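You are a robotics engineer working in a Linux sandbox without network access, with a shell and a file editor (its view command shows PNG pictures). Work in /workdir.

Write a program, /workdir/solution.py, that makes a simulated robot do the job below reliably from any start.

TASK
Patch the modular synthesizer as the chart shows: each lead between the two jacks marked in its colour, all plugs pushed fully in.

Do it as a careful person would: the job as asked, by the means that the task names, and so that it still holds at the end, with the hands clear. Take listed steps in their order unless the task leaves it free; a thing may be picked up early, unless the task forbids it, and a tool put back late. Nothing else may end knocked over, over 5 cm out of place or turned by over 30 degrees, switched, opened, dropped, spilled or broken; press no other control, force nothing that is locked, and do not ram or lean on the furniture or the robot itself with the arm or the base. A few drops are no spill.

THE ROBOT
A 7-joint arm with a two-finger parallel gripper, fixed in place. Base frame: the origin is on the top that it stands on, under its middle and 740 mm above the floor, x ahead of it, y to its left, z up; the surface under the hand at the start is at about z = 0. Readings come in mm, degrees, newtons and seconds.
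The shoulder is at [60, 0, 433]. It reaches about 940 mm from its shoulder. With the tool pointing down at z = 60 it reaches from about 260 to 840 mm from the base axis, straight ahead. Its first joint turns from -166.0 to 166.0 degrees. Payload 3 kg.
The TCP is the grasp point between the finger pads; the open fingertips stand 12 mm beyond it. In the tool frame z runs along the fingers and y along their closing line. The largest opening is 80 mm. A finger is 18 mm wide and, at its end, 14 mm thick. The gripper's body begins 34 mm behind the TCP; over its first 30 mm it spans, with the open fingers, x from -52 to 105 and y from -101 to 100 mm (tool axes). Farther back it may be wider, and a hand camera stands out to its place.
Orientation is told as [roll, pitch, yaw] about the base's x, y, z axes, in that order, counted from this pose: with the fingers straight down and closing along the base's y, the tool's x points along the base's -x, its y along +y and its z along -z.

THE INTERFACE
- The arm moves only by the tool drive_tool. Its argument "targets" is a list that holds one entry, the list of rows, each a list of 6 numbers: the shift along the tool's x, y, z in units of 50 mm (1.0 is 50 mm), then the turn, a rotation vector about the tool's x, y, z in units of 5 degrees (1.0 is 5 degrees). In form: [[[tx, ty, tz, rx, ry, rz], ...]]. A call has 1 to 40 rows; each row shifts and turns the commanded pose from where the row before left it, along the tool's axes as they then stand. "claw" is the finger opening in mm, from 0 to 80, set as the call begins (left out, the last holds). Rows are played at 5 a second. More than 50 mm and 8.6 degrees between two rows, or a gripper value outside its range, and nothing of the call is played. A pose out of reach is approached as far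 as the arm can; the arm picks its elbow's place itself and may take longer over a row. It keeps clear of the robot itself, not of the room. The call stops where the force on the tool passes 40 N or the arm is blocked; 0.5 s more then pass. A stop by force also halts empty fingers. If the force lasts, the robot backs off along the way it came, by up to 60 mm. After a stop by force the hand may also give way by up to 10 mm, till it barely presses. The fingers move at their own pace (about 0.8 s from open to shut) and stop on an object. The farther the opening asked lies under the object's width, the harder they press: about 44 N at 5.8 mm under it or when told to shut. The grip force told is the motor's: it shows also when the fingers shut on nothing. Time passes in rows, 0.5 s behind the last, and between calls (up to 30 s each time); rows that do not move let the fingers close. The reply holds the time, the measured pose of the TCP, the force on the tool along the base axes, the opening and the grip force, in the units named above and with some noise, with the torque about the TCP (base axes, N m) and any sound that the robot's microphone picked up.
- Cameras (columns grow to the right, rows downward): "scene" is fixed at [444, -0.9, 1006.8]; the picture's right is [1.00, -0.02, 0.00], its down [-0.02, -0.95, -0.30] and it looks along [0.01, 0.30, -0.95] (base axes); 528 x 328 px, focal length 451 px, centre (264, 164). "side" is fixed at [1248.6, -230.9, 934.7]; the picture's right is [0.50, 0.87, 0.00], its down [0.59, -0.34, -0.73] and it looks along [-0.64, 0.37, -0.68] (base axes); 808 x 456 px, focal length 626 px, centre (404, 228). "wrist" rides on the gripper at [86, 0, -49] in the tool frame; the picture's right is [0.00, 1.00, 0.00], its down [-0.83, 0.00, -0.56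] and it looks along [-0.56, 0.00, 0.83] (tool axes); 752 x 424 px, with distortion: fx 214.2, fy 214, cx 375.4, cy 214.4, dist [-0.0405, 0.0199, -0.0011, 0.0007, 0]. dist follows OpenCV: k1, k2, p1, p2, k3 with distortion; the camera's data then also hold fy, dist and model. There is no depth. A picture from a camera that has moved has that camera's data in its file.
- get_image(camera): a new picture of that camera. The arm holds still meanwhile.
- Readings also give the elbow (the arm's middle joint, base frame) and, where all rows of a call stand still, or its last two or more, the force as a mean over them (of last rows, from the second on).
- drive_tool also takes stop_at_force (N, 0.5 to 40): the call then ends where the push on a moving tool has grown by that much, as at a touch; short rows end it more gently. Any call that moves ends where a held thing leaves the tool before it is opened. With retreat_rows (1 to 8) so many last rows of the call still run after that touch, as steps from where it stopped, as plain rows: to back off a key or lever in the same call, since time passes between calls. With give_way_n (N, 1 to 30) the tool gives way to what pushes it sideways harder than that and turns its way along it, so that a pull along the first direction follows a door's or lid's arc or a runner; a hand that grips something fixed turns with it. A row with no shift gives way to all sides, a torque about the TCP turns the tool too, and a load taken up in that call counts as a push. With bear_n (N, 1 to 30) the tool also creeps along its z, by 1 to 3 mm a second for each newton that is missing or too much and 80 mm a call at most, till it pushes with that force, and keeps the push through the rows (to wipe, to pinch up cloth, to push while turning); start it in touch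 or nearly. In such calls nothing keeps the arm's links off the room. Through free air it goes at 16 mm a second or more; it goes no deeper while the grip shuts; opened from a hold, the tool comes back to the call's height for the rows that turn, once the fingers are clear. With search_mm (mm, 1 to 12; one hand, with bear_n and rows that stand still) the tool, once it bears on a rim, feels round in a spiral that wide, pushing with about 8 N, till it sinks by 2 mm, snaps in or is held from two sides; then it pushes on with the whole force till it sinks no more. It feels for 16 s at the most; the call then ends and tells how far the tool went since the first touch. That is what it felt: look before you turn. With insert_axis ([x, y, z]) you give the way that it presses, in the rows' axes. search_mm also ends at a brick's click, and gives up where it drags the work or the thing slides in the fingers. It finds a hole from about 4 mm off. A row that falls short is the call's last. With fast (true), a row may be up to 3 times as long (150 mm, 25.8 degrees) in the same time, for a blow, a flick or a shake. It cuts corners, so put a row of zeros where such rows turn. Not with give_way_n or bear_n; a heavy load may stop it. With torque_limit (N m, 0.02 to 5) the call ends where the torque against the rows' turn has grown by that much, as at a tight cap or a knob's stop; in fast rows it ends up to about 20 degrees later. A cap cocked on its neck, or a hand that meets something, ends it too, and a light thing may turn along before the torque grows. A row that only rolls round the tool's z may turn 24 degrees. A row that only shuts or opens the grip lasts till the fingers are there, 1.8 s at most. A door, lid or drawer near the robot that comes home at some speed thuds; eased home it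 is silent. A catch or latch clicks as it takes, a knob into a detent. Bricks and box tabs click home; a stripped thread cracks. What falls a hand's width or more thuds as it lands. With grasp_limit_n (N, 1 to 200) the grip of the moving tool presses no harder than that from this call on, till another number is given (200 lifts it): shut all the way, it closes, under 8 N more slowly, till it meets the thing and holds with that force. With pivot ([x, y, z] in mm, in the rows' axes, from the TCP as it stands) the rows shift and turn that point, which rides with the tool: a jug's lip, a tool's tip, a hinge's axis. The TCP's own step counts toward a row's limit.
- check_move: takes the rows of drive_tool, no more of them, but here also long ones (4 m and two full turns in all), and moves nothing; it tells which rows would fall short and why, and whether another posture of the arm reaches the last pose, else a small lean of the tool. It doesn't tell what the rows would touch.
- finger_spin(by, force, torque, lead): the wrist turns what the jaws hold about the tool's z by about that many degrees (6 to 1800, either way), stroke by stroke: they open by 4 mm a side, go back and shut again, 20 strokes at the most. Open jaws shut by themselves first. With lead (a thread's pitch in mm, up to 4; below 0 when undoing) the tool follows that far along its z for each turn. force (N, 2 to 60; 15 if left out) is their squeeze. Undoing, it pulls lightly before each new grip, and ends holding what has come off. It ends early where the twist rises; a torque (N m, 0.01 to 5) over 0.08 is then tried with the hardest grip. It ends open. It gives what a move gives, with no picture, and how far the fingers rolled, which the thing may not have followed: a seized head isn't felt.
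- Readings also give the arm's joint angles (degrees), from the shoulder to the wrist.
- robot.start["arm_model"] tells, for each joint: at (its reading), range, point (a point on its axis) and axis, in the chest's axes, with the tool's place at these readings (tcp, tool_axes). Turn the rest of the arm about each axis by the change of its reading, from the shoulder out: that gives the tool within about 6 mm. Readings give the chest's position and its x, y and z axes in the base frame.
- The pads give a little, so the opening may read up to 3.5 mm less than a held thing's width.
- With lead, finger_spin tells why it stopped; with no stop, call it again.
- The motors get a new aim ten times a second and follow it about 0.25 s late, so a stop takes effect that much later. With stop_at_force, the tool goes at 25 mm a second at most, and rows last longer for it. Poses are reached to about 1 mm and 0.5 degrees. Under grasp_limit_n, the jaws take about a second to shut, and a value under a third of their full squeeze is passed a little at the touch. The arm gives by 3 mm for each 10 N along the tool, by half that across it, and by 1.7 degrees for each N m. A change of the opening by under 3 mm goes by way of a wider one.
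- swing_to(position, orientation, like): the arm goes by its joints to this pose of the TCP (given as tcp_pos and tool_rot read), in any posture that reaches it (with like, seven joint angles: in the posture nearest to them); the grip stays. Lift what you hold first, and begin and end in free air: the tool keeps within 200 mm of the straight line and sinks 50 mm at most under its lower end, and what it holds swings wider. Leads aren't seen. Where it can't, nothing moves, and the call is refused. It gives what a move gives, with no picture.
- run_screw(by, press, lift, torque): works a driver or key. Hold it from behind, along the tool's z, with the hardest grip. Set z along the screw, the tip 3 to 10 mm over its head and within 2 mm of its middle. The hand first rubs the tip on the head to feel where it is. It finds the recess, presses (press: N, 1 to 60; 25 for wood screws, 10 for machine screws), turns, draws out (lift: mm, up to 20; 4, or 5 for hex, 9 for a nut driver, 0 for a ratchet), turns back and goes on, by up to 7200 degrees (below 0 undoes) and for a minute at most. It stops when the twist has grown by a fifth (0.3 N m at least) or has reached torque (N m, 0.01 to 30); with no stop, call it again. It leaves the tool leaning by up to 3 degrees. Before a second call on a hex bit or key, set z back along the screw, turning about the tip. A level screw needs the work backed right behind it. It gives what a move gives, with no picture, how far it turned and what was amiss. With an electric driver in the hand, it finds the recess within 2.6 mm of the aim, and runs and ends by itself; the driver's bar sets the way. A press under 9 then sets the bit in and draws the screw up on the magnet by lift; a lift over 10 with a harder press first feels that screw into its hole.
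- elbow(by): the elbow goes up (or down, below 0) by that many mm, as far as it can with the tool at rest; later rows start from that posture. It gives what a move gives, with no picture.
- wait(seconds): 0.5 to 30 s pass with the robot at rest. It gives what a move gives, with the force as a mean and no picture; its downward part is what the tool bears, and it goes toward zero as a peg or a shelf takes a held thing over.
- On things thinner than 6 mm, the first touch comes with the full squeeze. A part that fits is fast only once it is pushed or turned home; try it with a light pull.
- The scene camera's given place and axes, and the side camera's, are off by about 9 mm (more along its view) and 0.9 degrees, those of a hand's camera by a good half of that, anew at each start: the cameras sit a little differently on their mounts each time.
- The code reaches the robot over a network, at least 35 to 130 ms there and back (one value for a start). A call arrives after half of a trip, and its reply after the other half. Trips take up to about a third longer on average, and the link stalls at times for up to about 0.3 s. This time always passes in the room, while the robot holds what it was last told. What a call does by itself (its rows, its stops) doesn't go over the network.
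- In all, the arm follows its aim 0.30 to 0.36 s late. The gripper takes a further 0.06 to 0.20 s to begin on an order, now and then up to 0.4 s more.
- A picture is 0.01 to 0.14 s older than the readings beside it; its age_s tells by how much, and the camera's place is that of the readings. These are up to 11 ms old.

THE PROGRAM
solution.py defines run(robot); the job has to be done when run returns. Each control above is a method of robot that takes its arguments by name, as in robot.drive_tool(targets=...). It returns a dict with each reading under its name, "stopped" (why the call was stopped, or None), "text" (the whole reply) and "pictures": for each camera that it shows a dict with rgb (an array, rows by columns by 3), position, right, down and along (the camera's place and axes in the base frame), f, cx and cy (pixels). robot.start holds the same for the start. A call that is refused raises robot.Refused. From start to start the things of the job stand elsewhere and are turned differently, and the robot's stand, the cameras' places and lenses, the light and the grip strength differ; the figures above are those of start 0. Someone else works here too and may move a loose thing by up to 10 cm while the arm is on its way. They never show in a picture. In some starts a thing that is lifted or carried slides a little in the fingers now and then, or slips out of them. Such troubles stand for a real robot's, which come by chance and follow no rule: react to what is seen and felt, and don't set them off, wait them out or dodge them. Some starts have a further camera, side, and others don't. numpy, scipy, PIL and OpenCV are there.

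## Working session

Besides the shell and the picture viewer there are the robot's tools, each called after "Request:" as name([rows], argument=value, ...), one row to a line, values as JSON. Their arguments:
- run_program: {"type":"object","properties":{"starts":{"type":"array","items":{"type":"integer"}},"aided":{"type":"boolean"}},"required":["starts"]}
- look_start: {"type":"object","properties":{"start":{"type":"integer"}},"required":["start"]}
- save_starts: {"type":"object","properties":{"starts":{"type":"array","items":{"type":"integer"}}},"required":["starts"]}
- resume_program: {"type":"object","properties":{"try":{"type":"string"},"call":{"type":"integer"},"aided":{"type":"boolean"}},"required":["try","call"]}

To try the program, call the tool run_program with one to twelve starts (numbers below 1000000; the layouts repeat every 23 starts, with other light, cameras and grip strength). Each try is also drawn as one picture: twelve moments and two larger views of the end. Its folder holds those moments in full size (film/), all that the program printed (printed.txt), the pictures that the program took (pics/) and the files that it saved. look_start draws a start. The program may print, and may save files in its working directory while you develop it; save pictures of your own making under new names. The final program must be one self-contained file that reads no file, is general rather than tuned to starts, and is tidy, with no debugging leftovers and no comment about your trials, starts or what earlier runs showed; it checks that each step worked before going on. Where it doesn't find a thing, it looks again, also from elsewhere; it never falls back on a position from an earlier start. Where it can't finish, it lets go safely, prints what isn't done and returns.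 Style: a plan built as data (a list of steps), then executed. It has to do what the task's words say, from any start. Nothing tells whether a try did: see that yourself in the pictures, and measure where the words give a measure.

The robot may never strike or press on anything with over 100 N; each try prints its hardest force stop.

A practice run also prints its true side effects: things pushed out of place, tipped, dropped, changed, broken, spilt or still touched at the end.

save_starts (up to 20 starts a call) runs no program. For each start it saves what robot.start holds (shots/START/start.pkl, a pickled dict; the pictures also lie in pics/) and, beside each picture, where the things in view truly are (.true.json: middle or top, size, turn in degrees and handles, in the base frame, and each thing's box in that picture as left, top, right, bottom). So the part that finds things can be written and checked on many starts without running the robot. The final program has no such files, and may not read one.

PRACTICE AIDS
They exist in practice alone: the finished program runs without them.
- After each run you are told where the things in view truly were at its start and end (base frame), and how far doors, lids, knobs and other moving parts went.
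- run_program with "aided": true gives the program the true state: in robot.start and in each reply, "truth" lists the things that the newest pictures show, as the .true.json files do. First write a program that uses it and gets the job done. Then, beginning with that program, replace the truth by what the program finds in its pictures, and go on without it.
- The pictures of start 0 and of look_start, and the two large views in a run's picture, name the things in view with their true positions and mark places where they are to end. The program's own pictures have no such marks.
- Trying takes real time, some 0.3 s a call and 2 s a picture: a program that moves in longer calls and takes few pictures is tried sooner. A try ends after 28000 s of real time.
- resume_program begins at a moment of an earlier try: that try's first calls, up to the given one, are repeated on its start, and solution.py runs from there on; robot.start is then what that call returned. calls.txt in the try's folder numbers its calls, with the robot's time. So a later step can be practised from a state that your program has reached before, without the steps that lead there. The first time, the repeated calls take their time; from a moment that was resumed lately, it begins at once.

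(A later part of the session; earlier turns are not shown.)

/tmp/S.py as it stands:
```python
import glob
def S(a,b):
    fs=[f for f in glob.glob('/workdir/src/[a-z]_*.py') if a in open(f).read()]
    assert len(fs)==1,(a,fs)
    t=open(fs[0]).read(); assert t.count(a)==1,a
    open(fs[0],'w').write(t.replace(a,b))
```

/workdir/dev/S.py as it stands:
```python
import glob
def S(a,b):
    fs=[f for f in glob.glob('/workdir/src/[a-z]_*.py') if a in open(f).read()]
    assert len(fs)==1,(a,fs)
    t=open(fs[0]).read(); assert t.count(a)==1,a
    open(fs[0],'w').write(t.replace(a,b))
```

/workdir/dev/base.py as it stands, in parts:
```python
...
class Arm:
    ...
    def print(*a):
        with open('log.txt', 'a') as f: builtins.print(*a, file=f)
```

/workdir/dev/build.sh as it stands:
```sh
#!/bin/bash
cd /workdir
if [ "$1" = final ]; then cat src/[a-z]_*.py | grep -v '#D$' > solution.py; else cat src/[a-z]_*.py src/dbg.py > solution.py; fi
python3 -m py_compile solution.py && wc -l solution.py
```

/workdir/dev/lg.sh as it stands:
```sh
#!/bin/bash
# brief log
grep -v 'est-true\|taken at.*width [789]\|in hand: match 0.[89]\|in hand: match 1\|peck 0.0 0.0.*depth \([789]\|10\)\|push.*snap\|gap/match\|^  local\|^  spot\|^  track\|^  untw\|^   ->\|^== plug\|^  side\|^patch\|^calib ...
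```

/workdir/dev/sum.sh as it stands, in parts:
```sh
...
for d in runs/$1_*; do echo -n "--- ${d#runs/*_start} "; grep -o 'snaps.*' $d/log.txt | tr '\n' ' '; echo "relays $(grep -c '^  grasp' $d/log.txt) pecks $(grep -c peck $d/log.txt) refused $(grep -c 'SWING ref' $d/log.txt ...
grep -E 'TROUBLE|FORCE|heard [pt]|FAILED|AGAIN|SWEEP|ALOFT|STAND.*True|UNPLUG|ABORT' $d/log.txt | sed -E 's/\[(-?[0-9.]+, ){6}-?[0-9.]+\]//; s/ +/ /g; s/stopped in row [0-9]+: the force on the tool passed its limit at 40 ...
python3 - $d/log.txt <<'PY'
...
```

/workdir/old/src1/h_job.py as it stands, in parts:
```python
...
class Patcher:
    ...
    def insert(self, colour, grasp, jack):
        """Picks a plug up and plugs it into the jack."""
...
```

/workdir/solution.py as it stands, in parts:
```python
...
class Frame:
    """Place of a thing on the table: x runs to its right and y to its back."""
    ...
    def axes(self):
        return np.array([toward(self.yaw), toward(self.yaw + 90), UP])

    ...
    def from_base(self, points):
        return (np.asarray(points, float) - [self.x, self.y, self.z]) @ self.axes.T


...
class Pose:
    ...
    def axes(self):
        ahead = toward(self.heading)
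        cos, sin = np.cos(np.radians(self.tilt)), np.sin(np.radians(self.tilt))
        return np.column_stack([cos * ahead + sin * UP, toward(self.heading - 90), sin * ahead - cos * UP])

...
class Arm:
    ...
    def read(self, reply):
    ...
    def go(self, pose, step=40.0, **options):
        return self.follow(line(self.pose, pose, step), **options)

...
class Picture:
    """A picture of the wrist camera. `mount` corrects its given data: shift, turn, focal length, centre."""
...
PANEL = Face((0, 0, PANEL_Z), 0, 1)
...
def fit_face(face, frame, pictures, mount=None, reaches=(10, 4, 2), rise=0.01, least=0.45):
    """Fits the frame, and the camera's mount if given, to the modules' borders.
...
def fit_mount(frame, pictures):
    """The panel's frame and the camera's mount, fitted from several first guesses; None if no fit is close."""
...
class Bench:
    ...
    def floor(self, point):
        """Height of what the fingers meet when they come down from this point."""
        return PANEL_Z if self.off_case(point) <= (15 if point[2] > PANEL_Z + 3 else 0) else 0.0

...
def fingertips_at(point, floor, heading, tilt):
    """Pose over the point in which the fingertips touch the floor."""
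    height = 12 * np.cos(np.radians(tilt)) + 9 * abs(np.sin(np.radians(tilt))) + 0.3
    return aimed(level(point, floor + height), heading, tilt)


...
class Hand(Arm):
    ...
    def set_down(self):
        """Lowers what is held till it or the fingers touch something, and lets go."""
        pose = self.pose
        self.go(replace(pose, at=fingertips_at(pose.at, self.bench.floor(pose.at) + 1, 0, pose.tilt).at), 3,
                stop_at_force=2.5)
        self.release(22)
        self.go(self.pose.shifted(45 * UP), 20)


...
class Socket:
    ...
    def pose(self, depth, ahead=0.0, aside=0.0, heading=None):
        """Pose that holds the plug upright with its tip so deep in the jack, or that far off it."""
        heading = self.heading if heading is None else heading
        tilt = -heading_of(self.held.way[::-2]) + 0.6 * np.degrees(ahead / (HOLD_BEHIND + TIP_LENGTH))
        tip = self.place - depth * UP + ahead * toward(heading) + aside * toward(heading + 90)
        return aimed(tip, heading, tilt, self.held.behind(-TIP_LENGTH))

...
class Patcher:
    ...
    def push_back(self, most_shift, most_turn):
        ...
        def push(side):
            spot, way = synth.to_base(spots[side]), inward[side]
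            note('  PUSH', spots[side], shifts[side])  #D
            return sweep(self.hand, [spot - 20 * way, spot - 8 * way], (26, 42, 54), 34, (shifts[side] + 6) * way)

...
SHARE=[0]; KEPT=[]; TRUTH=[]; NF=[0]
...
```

Request:
run_program(starts=[16,20,22,8], aided=true)

```text
start 16: the program ran to its end; ended at 179 s after 97 calls; force stops 2, the hardest at 40 N; side effects: none; picture: runs/050_start16/film.png
truly, at the start (base frame, mm): yellow patch lead middle [206.0, -120.0, 2.0]; yellow plug middle [100.0, -170.0, 5.0], turned 125.0 degrees; yellow plug middle [123.0, -203.0, 5.0], turned 125.0 degrees; blue patch lead middle [270.0, -550.0, 2.0]; blue plug middle [155.0, -575.0, 5.0], turned 112.0 degrees; blue plug middle [170.0, -612.0, 5.0], turned 112.0 degrees; red patch lead middle [342.0, 89.0, 2.0]; red plug middle [225.0, 77.0, 5.0], turned 106.0 degrees; red plug middle [236.0, 38.0, 5.0], turned 106.0 degrees; green patch lead middle [170.0, -488.0, 2.0]; green plug middle [68.0, -430.0, 5.0], turned 70.0 degrees; green plug middle [55.0, -468.0, 5.0], turned 70.0 degrees; patch chart middle [531.0, -222.0, 133.0], turned -86.0 degrees; modular synthesizer middle [274.0, -302.0, 34.0], turned -92.0 degrees
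truly, at the end (base frame, mm): yellow patch lead middle [206.0, -120.0, 2.0]; yellow plug middle [100.0, -170.0, 5.0], turned 125.0 degrees; yellow plug middle [124.0, -203.0, 5.0], turned 125.0 degrees; blue patch lead middle [270.0, -550.0, 2.0]; blue plug middle [155.0, -575.0, 5.0], turned 112.0 degrees; blue plug middle [170.0, -612.0, 5.0], turned 112.0 degrees; red patch lead middle [342.0, 89.0, 2.0]; red plug middle [225.0, 77.0, 5.0], turned 106.0 degrees; red plug middle [236.0, 38.0, 5.0], turned 106.0 degrees; green patch lead middle [169.0, -490.0, 2.0]; green plug middle [68.0, -430.0, 5.0], turned 69.0 degrees; green plug middle [55.0, -468.0, 5.0], turned 70.0 degrees

start 20: the program ran to its end; ended at 180 s after 90 calls; force stops 1, the hardest at 40 N; side effects: none; picture: runs/050_start20/film.png
truly, at the start (base frame, mm): yellow patch lead middle [250.0, 167.0, 2.0]; yellow plug middle [180.0, 83.0, 5.0], turned 134.0 degrees; yellow plug middle [208.0, 55.0, 5.0], turned 134.0 degrees; blue patch lead middle [753.0, -124.0, 2.0]; blue plug middle [638.0, -148.0, 5.0], turned 111.0 degrees; blue plug middle [652.0, -185.0, 5.0], turned 111.0 degrees; red patch lead middle [211.0, 352.0, 2.0]; red plug middle [156.0, 248.0, 5.0], turned 162.0 degrees; red plug middle [193.0, 236.0, 5.0], turned 162.0 degrees; green patch lead middle [495.0, -102.0, 2.0]; green plug middle [380.0, -123.0, 5.0], turned 111.0 degrees; green plug middle [394.0, -161.0, 5.0], turned 111.0 degrees; patch chart middle [552.0, 290.0, 133.0], turned -44.0 degrees; modular synthesizer middle [410.0, 64.0, 34.0], turned -58.0 degrees
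truly, at the end (base frame, mm): yellow patch lead middle [249.0, 167.0, 2.0]; yellow plug middle [180.0, 83.0, 5.0], turned 134.0 degrees; yellow plug middle [208.0, 54.0, 5.0], turned 134.0 degrees; blue patch lead middle [753.0, -124.0, 2.0]; blue plug middle [638.0, -148.0, 5.0], turned 111.0 degrees; blue plug middle [652.0, -185.0, 5.0], turned 111.0 degrees; red patch lead middle [211.0, 352.0, 2.0]; red plug middle [156.0, 248.0, 5.0], turned 162.0 degrees; red plug middle [193.0, 236.0, 5.0], turned 162.0 degrees; green patch lead middle [496.0, -103.0, 2.0]; green plug middle [380.0, -124.0, 5.0], turned 110.0 degrees; green plug middle [394.0, -161.0, 5.0], turned 111.0 degrees; orange block middle [652.0, -352.0, 30.0], turned -40.0 degrees; teal block middle [716.0, -289.0, 45.0], turned -46.0 degrees

start 22: the program ran to its end; ended at 98 s after 57 calls; force stops 0; side effects: none; picture: runs/050_start22/film.png
truly, at the start (base frame, mm): yellow patch lead middle [285.0, -36.0, 2.0]; yellow plug middle [253.0, -141.0, 5.0], turned 158.0 degrees; yellow plug middle [290.0, -156.0, 5.0], turned 158.0 degrees; blue patch lead middle [769.0, -196.0, 3.0]; blue plug middle [674.0, -265.0, 5.0], turned 135.0 degrees; blue plug middle [703.0, -293.0, 5.0], turned 132.0 degrees; red patch lead middle [303.0, 232.0, 2.0]; red plug middle [237.0, 135.0, 5.0], turned 155.0 degrees; red plug middle [273.0, 119.0, 5.0], turned 155.0 degrees; green patch lead middle [696.0, -240.0, 2.0]; green plug middle [590.0, -289.0, 5.0], turned 126.0 degrees; green plug middle [612.0, -323.0, 5.0], turned 125.0 degrees; modular synthesizer middle [464.0, -94.0, 34.0], turned -49.0 degrees
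truly, at the end (base frame, mm): yellow patch lead middle [285.0, -36.0, 2.0]; yellow plug middle [253.0, -141.0, 5.0], turned 158.0 degrees; yellow plug middle [290.0, -156.0, 5.0], turned 158.0 degrees; blue patch lead middle [769.0, -196.0, 3.0]; blue plug middle [674.0, -265.0, 5.0], turned 135.0 degrees; blue plug middle [703.0, -293.0, 5.0], turned 132.0 degrees; red patch lead middle [303.0, 232.0, 2.0]; red plug middle [237.0, 135.0, 5.0], turned 155.0 degrees; red plug middle [273.0, 119.0, 5.0], turned 155.0 degrees; green patch lead middle [696.0, -240.0, 2.0]; green plug middle [590.0, -289.0, 5.0], turned 126.0 degrees; green plug middle [612.0, -323.0, 5.0], turned 125.0 degrees

start 8: the program ran to its end; ended at 100 s after 58 calls; force stops 0; side effects: none; picture: runs/050_start8/film.png
truly, at the start (base frame, mm): yellow patch lead middle [319.0, 217.0, 2.0]; yellow plug middle [283.0, 105.0, 5.0], turned 172.0 degrees; yellow plug middle [323.0, 100.0, 5.0], turned 172.0 degrees; blue patch lead middle [650.0, 196.0, 2.0]; blue plug middle [694.0, 87.0, 5.0], turned -148.0 degrees; blue plug middle [728.0, 108.0, 5.0], turned -148.0 degrees; red patch lead middle [154.0, 377.0, 2.0]; red plug middle [154.0, 273.0, 5.0], turned -165.0 degrees; red plug middle [192.0, 283.0, 5.0], turned -165.0 degrees; green patch lead middle [630.0, 326.0, 3.0]; green plug middle [650.0, 209.0, 5.0], turned -163.0 degrees; green plug middle [694.0, 228.0, 5.0], turned -157.0 degrees; patch chart middle [319.0, 528.0, 133.0], turned 1.0 degrees; modular synthesizer middle [449.0, 259.0, 34.0], turned -9.0 degrees
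truly, at the end (base frame, mm): yellow patch lead middle [325.0, 240.0, 2.0]; yellow plug middle [287.0, 135.0, 5.0], turned 170.0 degrees; yellow plug middle [325.0, 117.0, 5.0], turned 172.0 degrees; blue patch lead middle [650.0, 196.0, 2.0]; blue plug middle [694.0, 87.0, 5.0], turned -148.0 degrees; blue plug middle [728.0, 108.0, 5.0], turned -148.0 degrees; red patch lead middle [154.0, 377.0, 2.0]; red plug middle [154.0, 273.0, 5.0], turned -165.0 degrees; red plug middle [192.0, 283.0, 5.0], turned -165.0 degrees; green patch lead middle [640.0, 326.0, 3.0]; green plug middle [654.0, 204.0, 5.0], turned -176.0 degrees; green plug middle [694.0, 228.0, 5.0], turned -158.0 degrees; modular synthesizer middle [460.0, 259.0, 34.0], turned -10.0 degrees
```

```bash
cd /workdir && for s in 16 20 22 8; do echo "# $s"; dev/lg.sh 050_start$s 125 | sed 's/the force on the tool//'; done; grep -h -A2 'SWEEP' runs/0[34]*/log.txt | grep -E 'SWEEP|moved' | sed -E 's/ +/ /g; s/the force on the tool.*//' | cut -c1-90 | tail -24
```

```text
# 16
 PUSH [-120 -83 0] 83.88644183030979
 FORCE STOP 41 stopped in row 23:  passed its limit at 40 N (the readings are from a {'stop_at_force': 3
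 SWEEP 54 20 75 50.19278270422531 [ 0.7 -1 -0.2] stopped in row 23:  passed its limit at 40 N (the readi
 synth moved [20.3 -0.5 -8.8] 0.87
 PUSH [-120 -83 0] 47.393376509966004
 SWEEP 54 20 75 31.052059767449997 [-0.6 0 0.8] stopped in row 17:  changed by as much as was asked; the
 synth moved [ 8.5 -1.4 -4.1] 0.69
 PUSH [-120 -83 0] 31.52631604468148
 FORCE STOP 61 stopped in row 18:  passed its limit at 40 N (the readings are from a {'stop_at_force': 3
 SWEEP 54 20 75 11.98561169463098 [ 0.3 -0.2 -1.5] stopped in row 18:  passed its limit at 40 N (the rea
 synth moved [ 6.3 -1 -4.8] 0.66
 PUSH [120 -83 0] 28.51840473375416
 SWEEP 26 0 150 4.861595294150708 [-11.8 2.5 6.5] None 
 synth moved [11 -4.6 5.1] 0.64
 PUSH [-168 0 0] 22.571775228368413
 SWEEP 42 0 60 7.690443065746269 [-0.5 0.3 -0.5] stopped in row 16:  changed by as much as was asked; th
 synth moved [ 1.5 -15.4 -0.4] 0.84
AT [21.5 48.1 0 ] -13.01579754160933
 PUSH [-120 83 0] 80.8707078158843
 PUSH [-60 83 0] 67.35752592138171
 SWEEP 54 0 165 7.4580942757605255 [14.1 3.4 2.4] None 
 synth moved [-48.1 4.9 11.8] 0.80
AT [18 -0.1 0 ] -1.1740840935373171
# 20
 PUSH [-120 -83 0] 83.88644183030988
 FORCE STOP 42 stopped in row 26:  passed its limit at 40 N (the readings are from a {'stop_at_force': 3
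 SWEEP 54 20 120 41.257049343656995 [1.8 0.8 0.6] stopped in row 26:  passed its limit at 40 N (the read
 synth moved [22.3 10.2 -9.9] 0.74
 PUSH [-120 -83 0] 41.026756509876826
 SWEEP 26 0 30 3.6739052148617675 [-15 -0.4 5.7] None 
 synth moved [17.8 5.8 -9 ] 0.53
 PUSH [120 -83 0] 22.6188045994278
 SWEEP 26 0 0 4.266180180864258 [-11.3 -6.4 2.6] None 
 synth moved [14.1 3.2 4.1] 0.67
AT [12.8 56.1 0 ] -14.778726655606228
 PUSH [-120 83 0] 90.83612934479117
 PUSH [-60 83 0] 75.53092323029843
 PUSH [ 0 83 0] 60.22571711580556
 SWEEP 42 0 210 7.8810091692400785 [14.7 6.3 3.3] None 
 synth moved [-51.3 -19.7 3.4] 0.66
 PUSH [-120 83 0] 27.983230969476242
 SWEEP 54 0 210 7.666877998244066 [10.3 5.1 3.2] None 
 synth moved [-10 -2.7 4.8] 0.67
AT [-1.1 -7.7 0 ] -6.631473085881275
# 22
 PUSH [-120 -83 0] 83.88644183030982
 SWEEP 26 20 60 2.9782825817755123 [-10.6 -0.8 2.4] None 
 synth moved [ 41.7 20.7 -18.9] 0.87
AT [12.1 44.9 0 ] -18.85998069035012
 PUSH [-120 83 0] 89.67394928199329
 SWEEP 54 0 225 3.869007433307918 [8.6 6.8 2.7] None 
 synth moved [-38.9 -21.2 19.6] 0.88
AT [2.2 1.8 0 ] 0.6992913710544357
# 8
 PUSH [-120 -83 0] 83.88644183030985
 SWEEP 26 0 90 3.6291973928509833 [ -9 -10.1 4.8] None 
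 synth moved [ 17.9 45.9 -18.1] 0.63
AT [10.7 48.1 -0 ] -18.116855038459484
 PUSH [-120 83 0] 90.45233971293297
 PUSH [-60 83 0] 71.7949776117047
 SWEEP 54 0 255 5.540931287335506 [1.5 9.3 0.9] None 
 synth moved [ -7.6 -45.2 16.9] 0.63
AT [10.1 2.3 -0 ] -1.2649926182847224
 SWEEP 0 0 150 46.916312850188866 [-1.9 -0.1 0.1] stopped in row 16: 
 synth moved [ 8. -2. 3.4] 0.79
 SWEEP 0 0 165 25.321267686415297 [ 0.3 0.6 -0.2] stopped in row 18: 
 synth moved [10. -1.6 4.2] 0.84
 SWEEP 0 0 165 8.978950234272348 [ 0.2 -0.4 0.4] stopped in row 18: 
 synth moved [11. -0.9 4.5] 0.49
 SWEEP 0 0 75 6.430676404725076 [ -1.9 -13. -0.9] None [68.9, -56.7, -143.9, 118.5, -72.0,
 synth moved [ 0.5 18.7 -1.3] 0.87
 SWEEP 0 0 210 6.480201435417422 [12.5 6.7 6.7] None [2.4, 41.0, -0.8, 137.7, 21.3, 1.6, -
 synth moved [-27.3 -14.8 -12.5] 0.64
 SWEEP 0 0 105 5.885890070453552 [-5. 13.1 -0.4] None [28.9, 39.8, 10.9, 154.6, 26.9, -15.
 synth moved [ 5.8 -18.5 -0.8] 0.66
 SWEEP 0 0 15 26.19922899638277 [-0.2 0.3 0.8] stopped in row 23: 
 synth moved [18.4 7.2 7.9] 0.67
 SWEEP 0 0 15 16.34377064568474 [-4.1 -1.1 4.4] stopped in row 15: 
 synth moved [4.6 1.9 2.1] 0.48
 SWEEP 0 0 105 5.103397105898076 [ 5.4 -11.5 -1.6] None [-134.2, -58.7, 136.5, 131.0, 92.0
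 synth moved [-8.8 17.4 -1. ] 0.64
 SWEEP 20 20 45 62.53549461853648 [ 0.3 0.2 -1.1] stopped in row 15: 
 synth moved [ 7.1 1.7 -3.1] 0.70
 SWEEP 0 0 225 26.12176795209981 [ 0.1 -0.1 0.1] stopped in row 24: 
 synth moved [-14.8 -15.6 -9. ] 0.78
 SWEEP 0 35 30 50.53909406704085 [0. 0. 0.6] stopped in row 18: 
 synth moved [15.1 1.7 -6.1] 0.74
```

```bash
cd /workdir && python3 - <<'EOF'
exec(open('/workdir/dev/S.py').read())
S("(26, 42, 54), 34,","(26, 42, 54), 25,")
S("""        pose = self.pose
        self.go(replace(pose, at=fingertips_at(pose.at, self.bench.floor(pose.at) + 1, 0, pose.tilt).at), 3,
                stop_at_force=2.5)
""","""        lowest = fingertips_at(self.pose.at, self.bench.floor(self.pose.at) + 1, 0, self.pose.tilt).at
        with suppress(Trouble):
            self.go(replace(self.pose, at=lowest), 3, stop_at_force=2.5)
""")
EOF
dev/build.sh; cat > dev/offrun.py <<'EOF'
import sys,json,glob,numpy as np,cv2,pickle
sys.path.insert(0,'/workdir')
import solution as S
from solution import *
S.note=lambda *a:None
def load(run,synth):
    global g,f,F,m,fr
    g=[int(l.split()[0]) for l in open(f'runs/{run}/calls.txt') if 'get_image' in l]
    f=sorted([x for x in glob.glob(f'runs/{run}/pics/*.png') if '/000_' not in x],key=lambda x:int(x.split('/')[-1].split('_')[0]))
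    F=dict(zip(g,f)); m=np.zeros(9); fr,m=fit_mount(Frame(*synth),[pic(c) for c in g[2:6]])
def pic(c,op=80):
    x=F[c]; d=json.load(open(x[:-4]+'.json')); d['rgb']=cv2.imread(x)[...,::-1]; return S.Picture(d,op,m)
EOF
python3 - <<'EOF'
exec(open('/workdir/dev/offrun.py').read())
load('046_start216',(433,293,-1)); print(fr,m)
for c in g:
    p=pic(c,8); e=fr.from_base(p.eye)
    if e[2]<200 and -190<e[1]<-90 and abs(e[0])<200 and p.axes[2,2]>-0.5:
        r=fit_face(PANEL,fr,[p],reaches=(6,2))[0]; s1=S.SHARE[0]
        r2=fit_face(PANEL,fr,[p],None,(6,2,2),3)[0]
        print(c,F[c][-13:-10],e.round(),'%.2f %.2f'%(s1,S.SHARE[0]))
EOF
```

```text
2196 solution.py
Frame(x=np.float64(433.33104250589736), y=np.float64(293.6039022967705), yaw=np.float64(-1.985749463572269), z=np.float64(-0.0048520090864242775)) [  1.2  -3.8 -11.3   0.1  -0.1   0.4  -0.1   0.7  -1.3]
158 189 [  49. -160.  118.] 0.87 0.87
192 227 [ 121. -162.  126.] 0.68 0.85
256 297 [ 120. -167.   68.] 0.00 0.00
293 336 [ 121. -163.  125.] 0.68 0.86
333 379 [ -89. -159.  114.] 0.60 0.84
372 419 [  14. -164.  123.] 0.75 0.68
449 500 [-115. -158.  125.] 0.57 0.79
456 507 [ -97. -138.  164.] 0.00 0.00
516 571 [-116. -163.  125.] 0.41 0.60
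523 578 [ -93. -140.  166.] 0.00 0.00
578 634 [-115. -161.  124.] 0.55 0.75
634 692 [ -52. -163.  123.] 0.73 0.76
685 745 [ -20. -165.  126.] 0.59 0.60
741 802 [  87. -163.  125.] 0.61 0.77
```

```bash
cd /workdir && ls src && wc -l src/* && grep -n "def jacks_in" -A32 src/*.py && grep -n "def follow_synth" -A25 src/*.py
```

```text
a_head.py
b_arm.py
c_cam.py
d_panel.py
dbg.py
e_plug.py
f_map.py
g_room.py
h_hand.py
i_eyes.py
j_leads.py
k_jack.py
l_job.py
    75 src/a_head.py
   212 src/b_arm.py
   114 src/c_cam.py
   145 src/d_panel.py
    49 src/dbg.py
    92 src/e_plug.py
   144 src/f_map.py
   205 src/g_room.py
   207 src/h_hand.py
   209 src/i_eyes.py
   188 src/j_leads.py
   201 src/k_jack.py
   355 src/l_job.py
  2196 total
src/i_eyes.py:113:    def jacks_in(self, picture):
src/i_eyes.py-114-        """Where the jacks are for the arm in its present posture, or None if the picture doesn't tell."""
src/i_eyes.py-115-        synth = self.follow_synth([picture], 3) and fit_face(PANEL, self.bench.synth, [picture], None, (6, 2, 2), 3)[0]
src/i_eyes.py-116-        note('  local' if synth else '  NO local', synth and PANEL.to_base(synth, JACKS[3]) - self.bench.jack(3), '%.2f' % SHARE[0])  #D
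src/i_eyes.py-117-        return PANEL.to_base(synth, JACKS) if synth else None
src/i_eyes.py-118-
src/i_eyes.py-119-    def survey(self):
src/i_eyes.py-120-        """Maps the whole table anew."""
src/i_eyes.py-121-        bench = self.bench
src/i_eyes.py-122-        self.look_down(bench.synth.to_base([(-240, -110, 330), (-230, 60, 370), (230, 60, 370), (300, -150, 330),
src/i_eyes.py-123-                                            (0, -210, 330)]))
src/i_eyes.py-124-        bench.table = TableMap(bench.synth)
src/i_eyes.py-125-        bench.table.add_leads(self.pictures, bench.synth, bench.solids)
src/i_eyes.py-126-        bench.table.add_clutter(self.pictures, bench.solids)
src/i_eyes.py-127-        bench.update()
src/i_eyes.py-128-
src/i_eyes.py-129-    def trace_cords(self, middle):
src/i_eyes.py-130-        """For each colour, the points in the space round this place at which most views show that colour."""
src/i_eyes.py-131-        bench = self.bench
src/i_eyes.py-132-        eyes = level(middle, 330) + 70 * toward(azimuth(middle)) + 140 * toward(np.arange(0, 360, 60))
src/i_eyes.py-133-        pictures = self.look([(eye, azimuth(middle) + 180, 45) for eye in eyes])
src/i_eyes.py-134-        voxels = level(middle) + np.moveaxis(np.mgrid[-240:241:3, -190:171:3, 2:170:3], 0, -1) @ bench.synth.axes
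src/i_eyes.py-135-        votes = np.zeros(voxels.shape[:3] + (len(COLOURS),), np.int8)
src/i_eyes.py-136-        for picture in pictures:
src/i_eyes.py-137-            cover, shows = picture.sample(picture.cover, voxels)
src/i_eyes.py-138-            votes += np.where(cover > 0.3, 1, -1) * shows[..., None]
src/i_eyes.py-139-        in_open = ((bench.off_case(voxels) + (voxels[..., 2] > PANEL_Z) > 0)
src/i_eyes.py-140-                   & (bench.chart.from_base(voxels)[..., 1] < -100))
src/i_eyes.py-141-        return [voxels[in_open & (votes[..., colour] >= 3)] for colour in range(len(COLOURS))]
src/i_eyes.py-142-
src/i_eyes.py-143-    @staticmethod
src/i_eyes.py-144-    def measure_plug(pictures, colour, guess):
src/i_eyes.py-145-        plug, match = fit_plug(pictures, colour, guess, np.diag([3, 3, 1.5]), [10 * UP, 6 * toward(guess.heading + 90)])
src/i_eyes.py:96:    def follow_synth(self, pictures, tolerance):
src/i_eyes.py-97-        """Notes where the synthesizer is if it has moved by over the tolerance; False if the pictures don't tell."""
src/i_eyes.py-98-        bench = self.bench
src/i_eyes.py-99-        synth = fit_face(PANEL, bench.synth, pictures, reaches=(6, 2))[0] or locate_face(PANEL, pictures)
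src/i_eyes.py-100-        if synth and length(PANEL.to_base(synth, JACKS) - PANEL.to_base(bench.synth, JACKS)).max() > tolerance:
src/i_eyes.py-101-            note('  synth moved', np.array([synth.x - bench.synth.x, synth.y - bench.synth.y, synth.yaw - bench.synth.yaw]), '%.2f' % SHARE[0])  #D
src/i_eyes.py-102-            bench.synth = synth
src/i_eyes.py-103-            bench.update()
src/i_eyes.py-104-        return synth is not None
src/i_eyes.py-105-
src/i_eyes.py-106-    def check_synth(self):
src/i_eyes.py-107-        """Looks whether the synthesizer has been moved."""
src/i_eyes.py-108-        for eye in ((30, -130, 350), (130, -60, 420), (-80, -60, 420), (0, -60, 270), (60, -200, 300)):
src/i_eyes.py-109-            if self.look_down([self.bench.synth.to_base(eye)]):
src/i_eyes.py-110-                return
src/i_eyes.py-111-        raise Lost("the synthesizer is not to be seen")
src/i_eyes.py-112-
src/i_eyes.py-113-    def jacks_in(self, picture):
src/i_eyes.py-114-        """Where the jacks are for the arm in its present posture, or None if the picture doesn't tell."""
src/i_eyes.py-115-        synth = self.follow_synth([picture], 3) and fit_face(PANEL, self.bench.synth, [picture], None, (6, 2, 2), 3)[0]
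src/i_eyes.py-116-        note('  local' if synth else '  NO local', synth and PANEL.to_base(synth, JACKS[3]) - self.bench.jack(3), '%.2f' % SHARE[0])  #D
src/i_eyes.py-117-        return PANEL.to_base(synth, JACKS) if synth else None
src/i_eyes.py-118-
src/i_eyes.py-119-    def survey(self):
src/i_eyes.py-120-        """Maps the whole table anew."""
src/i_eyes.py-121-        bench = self.bench
```

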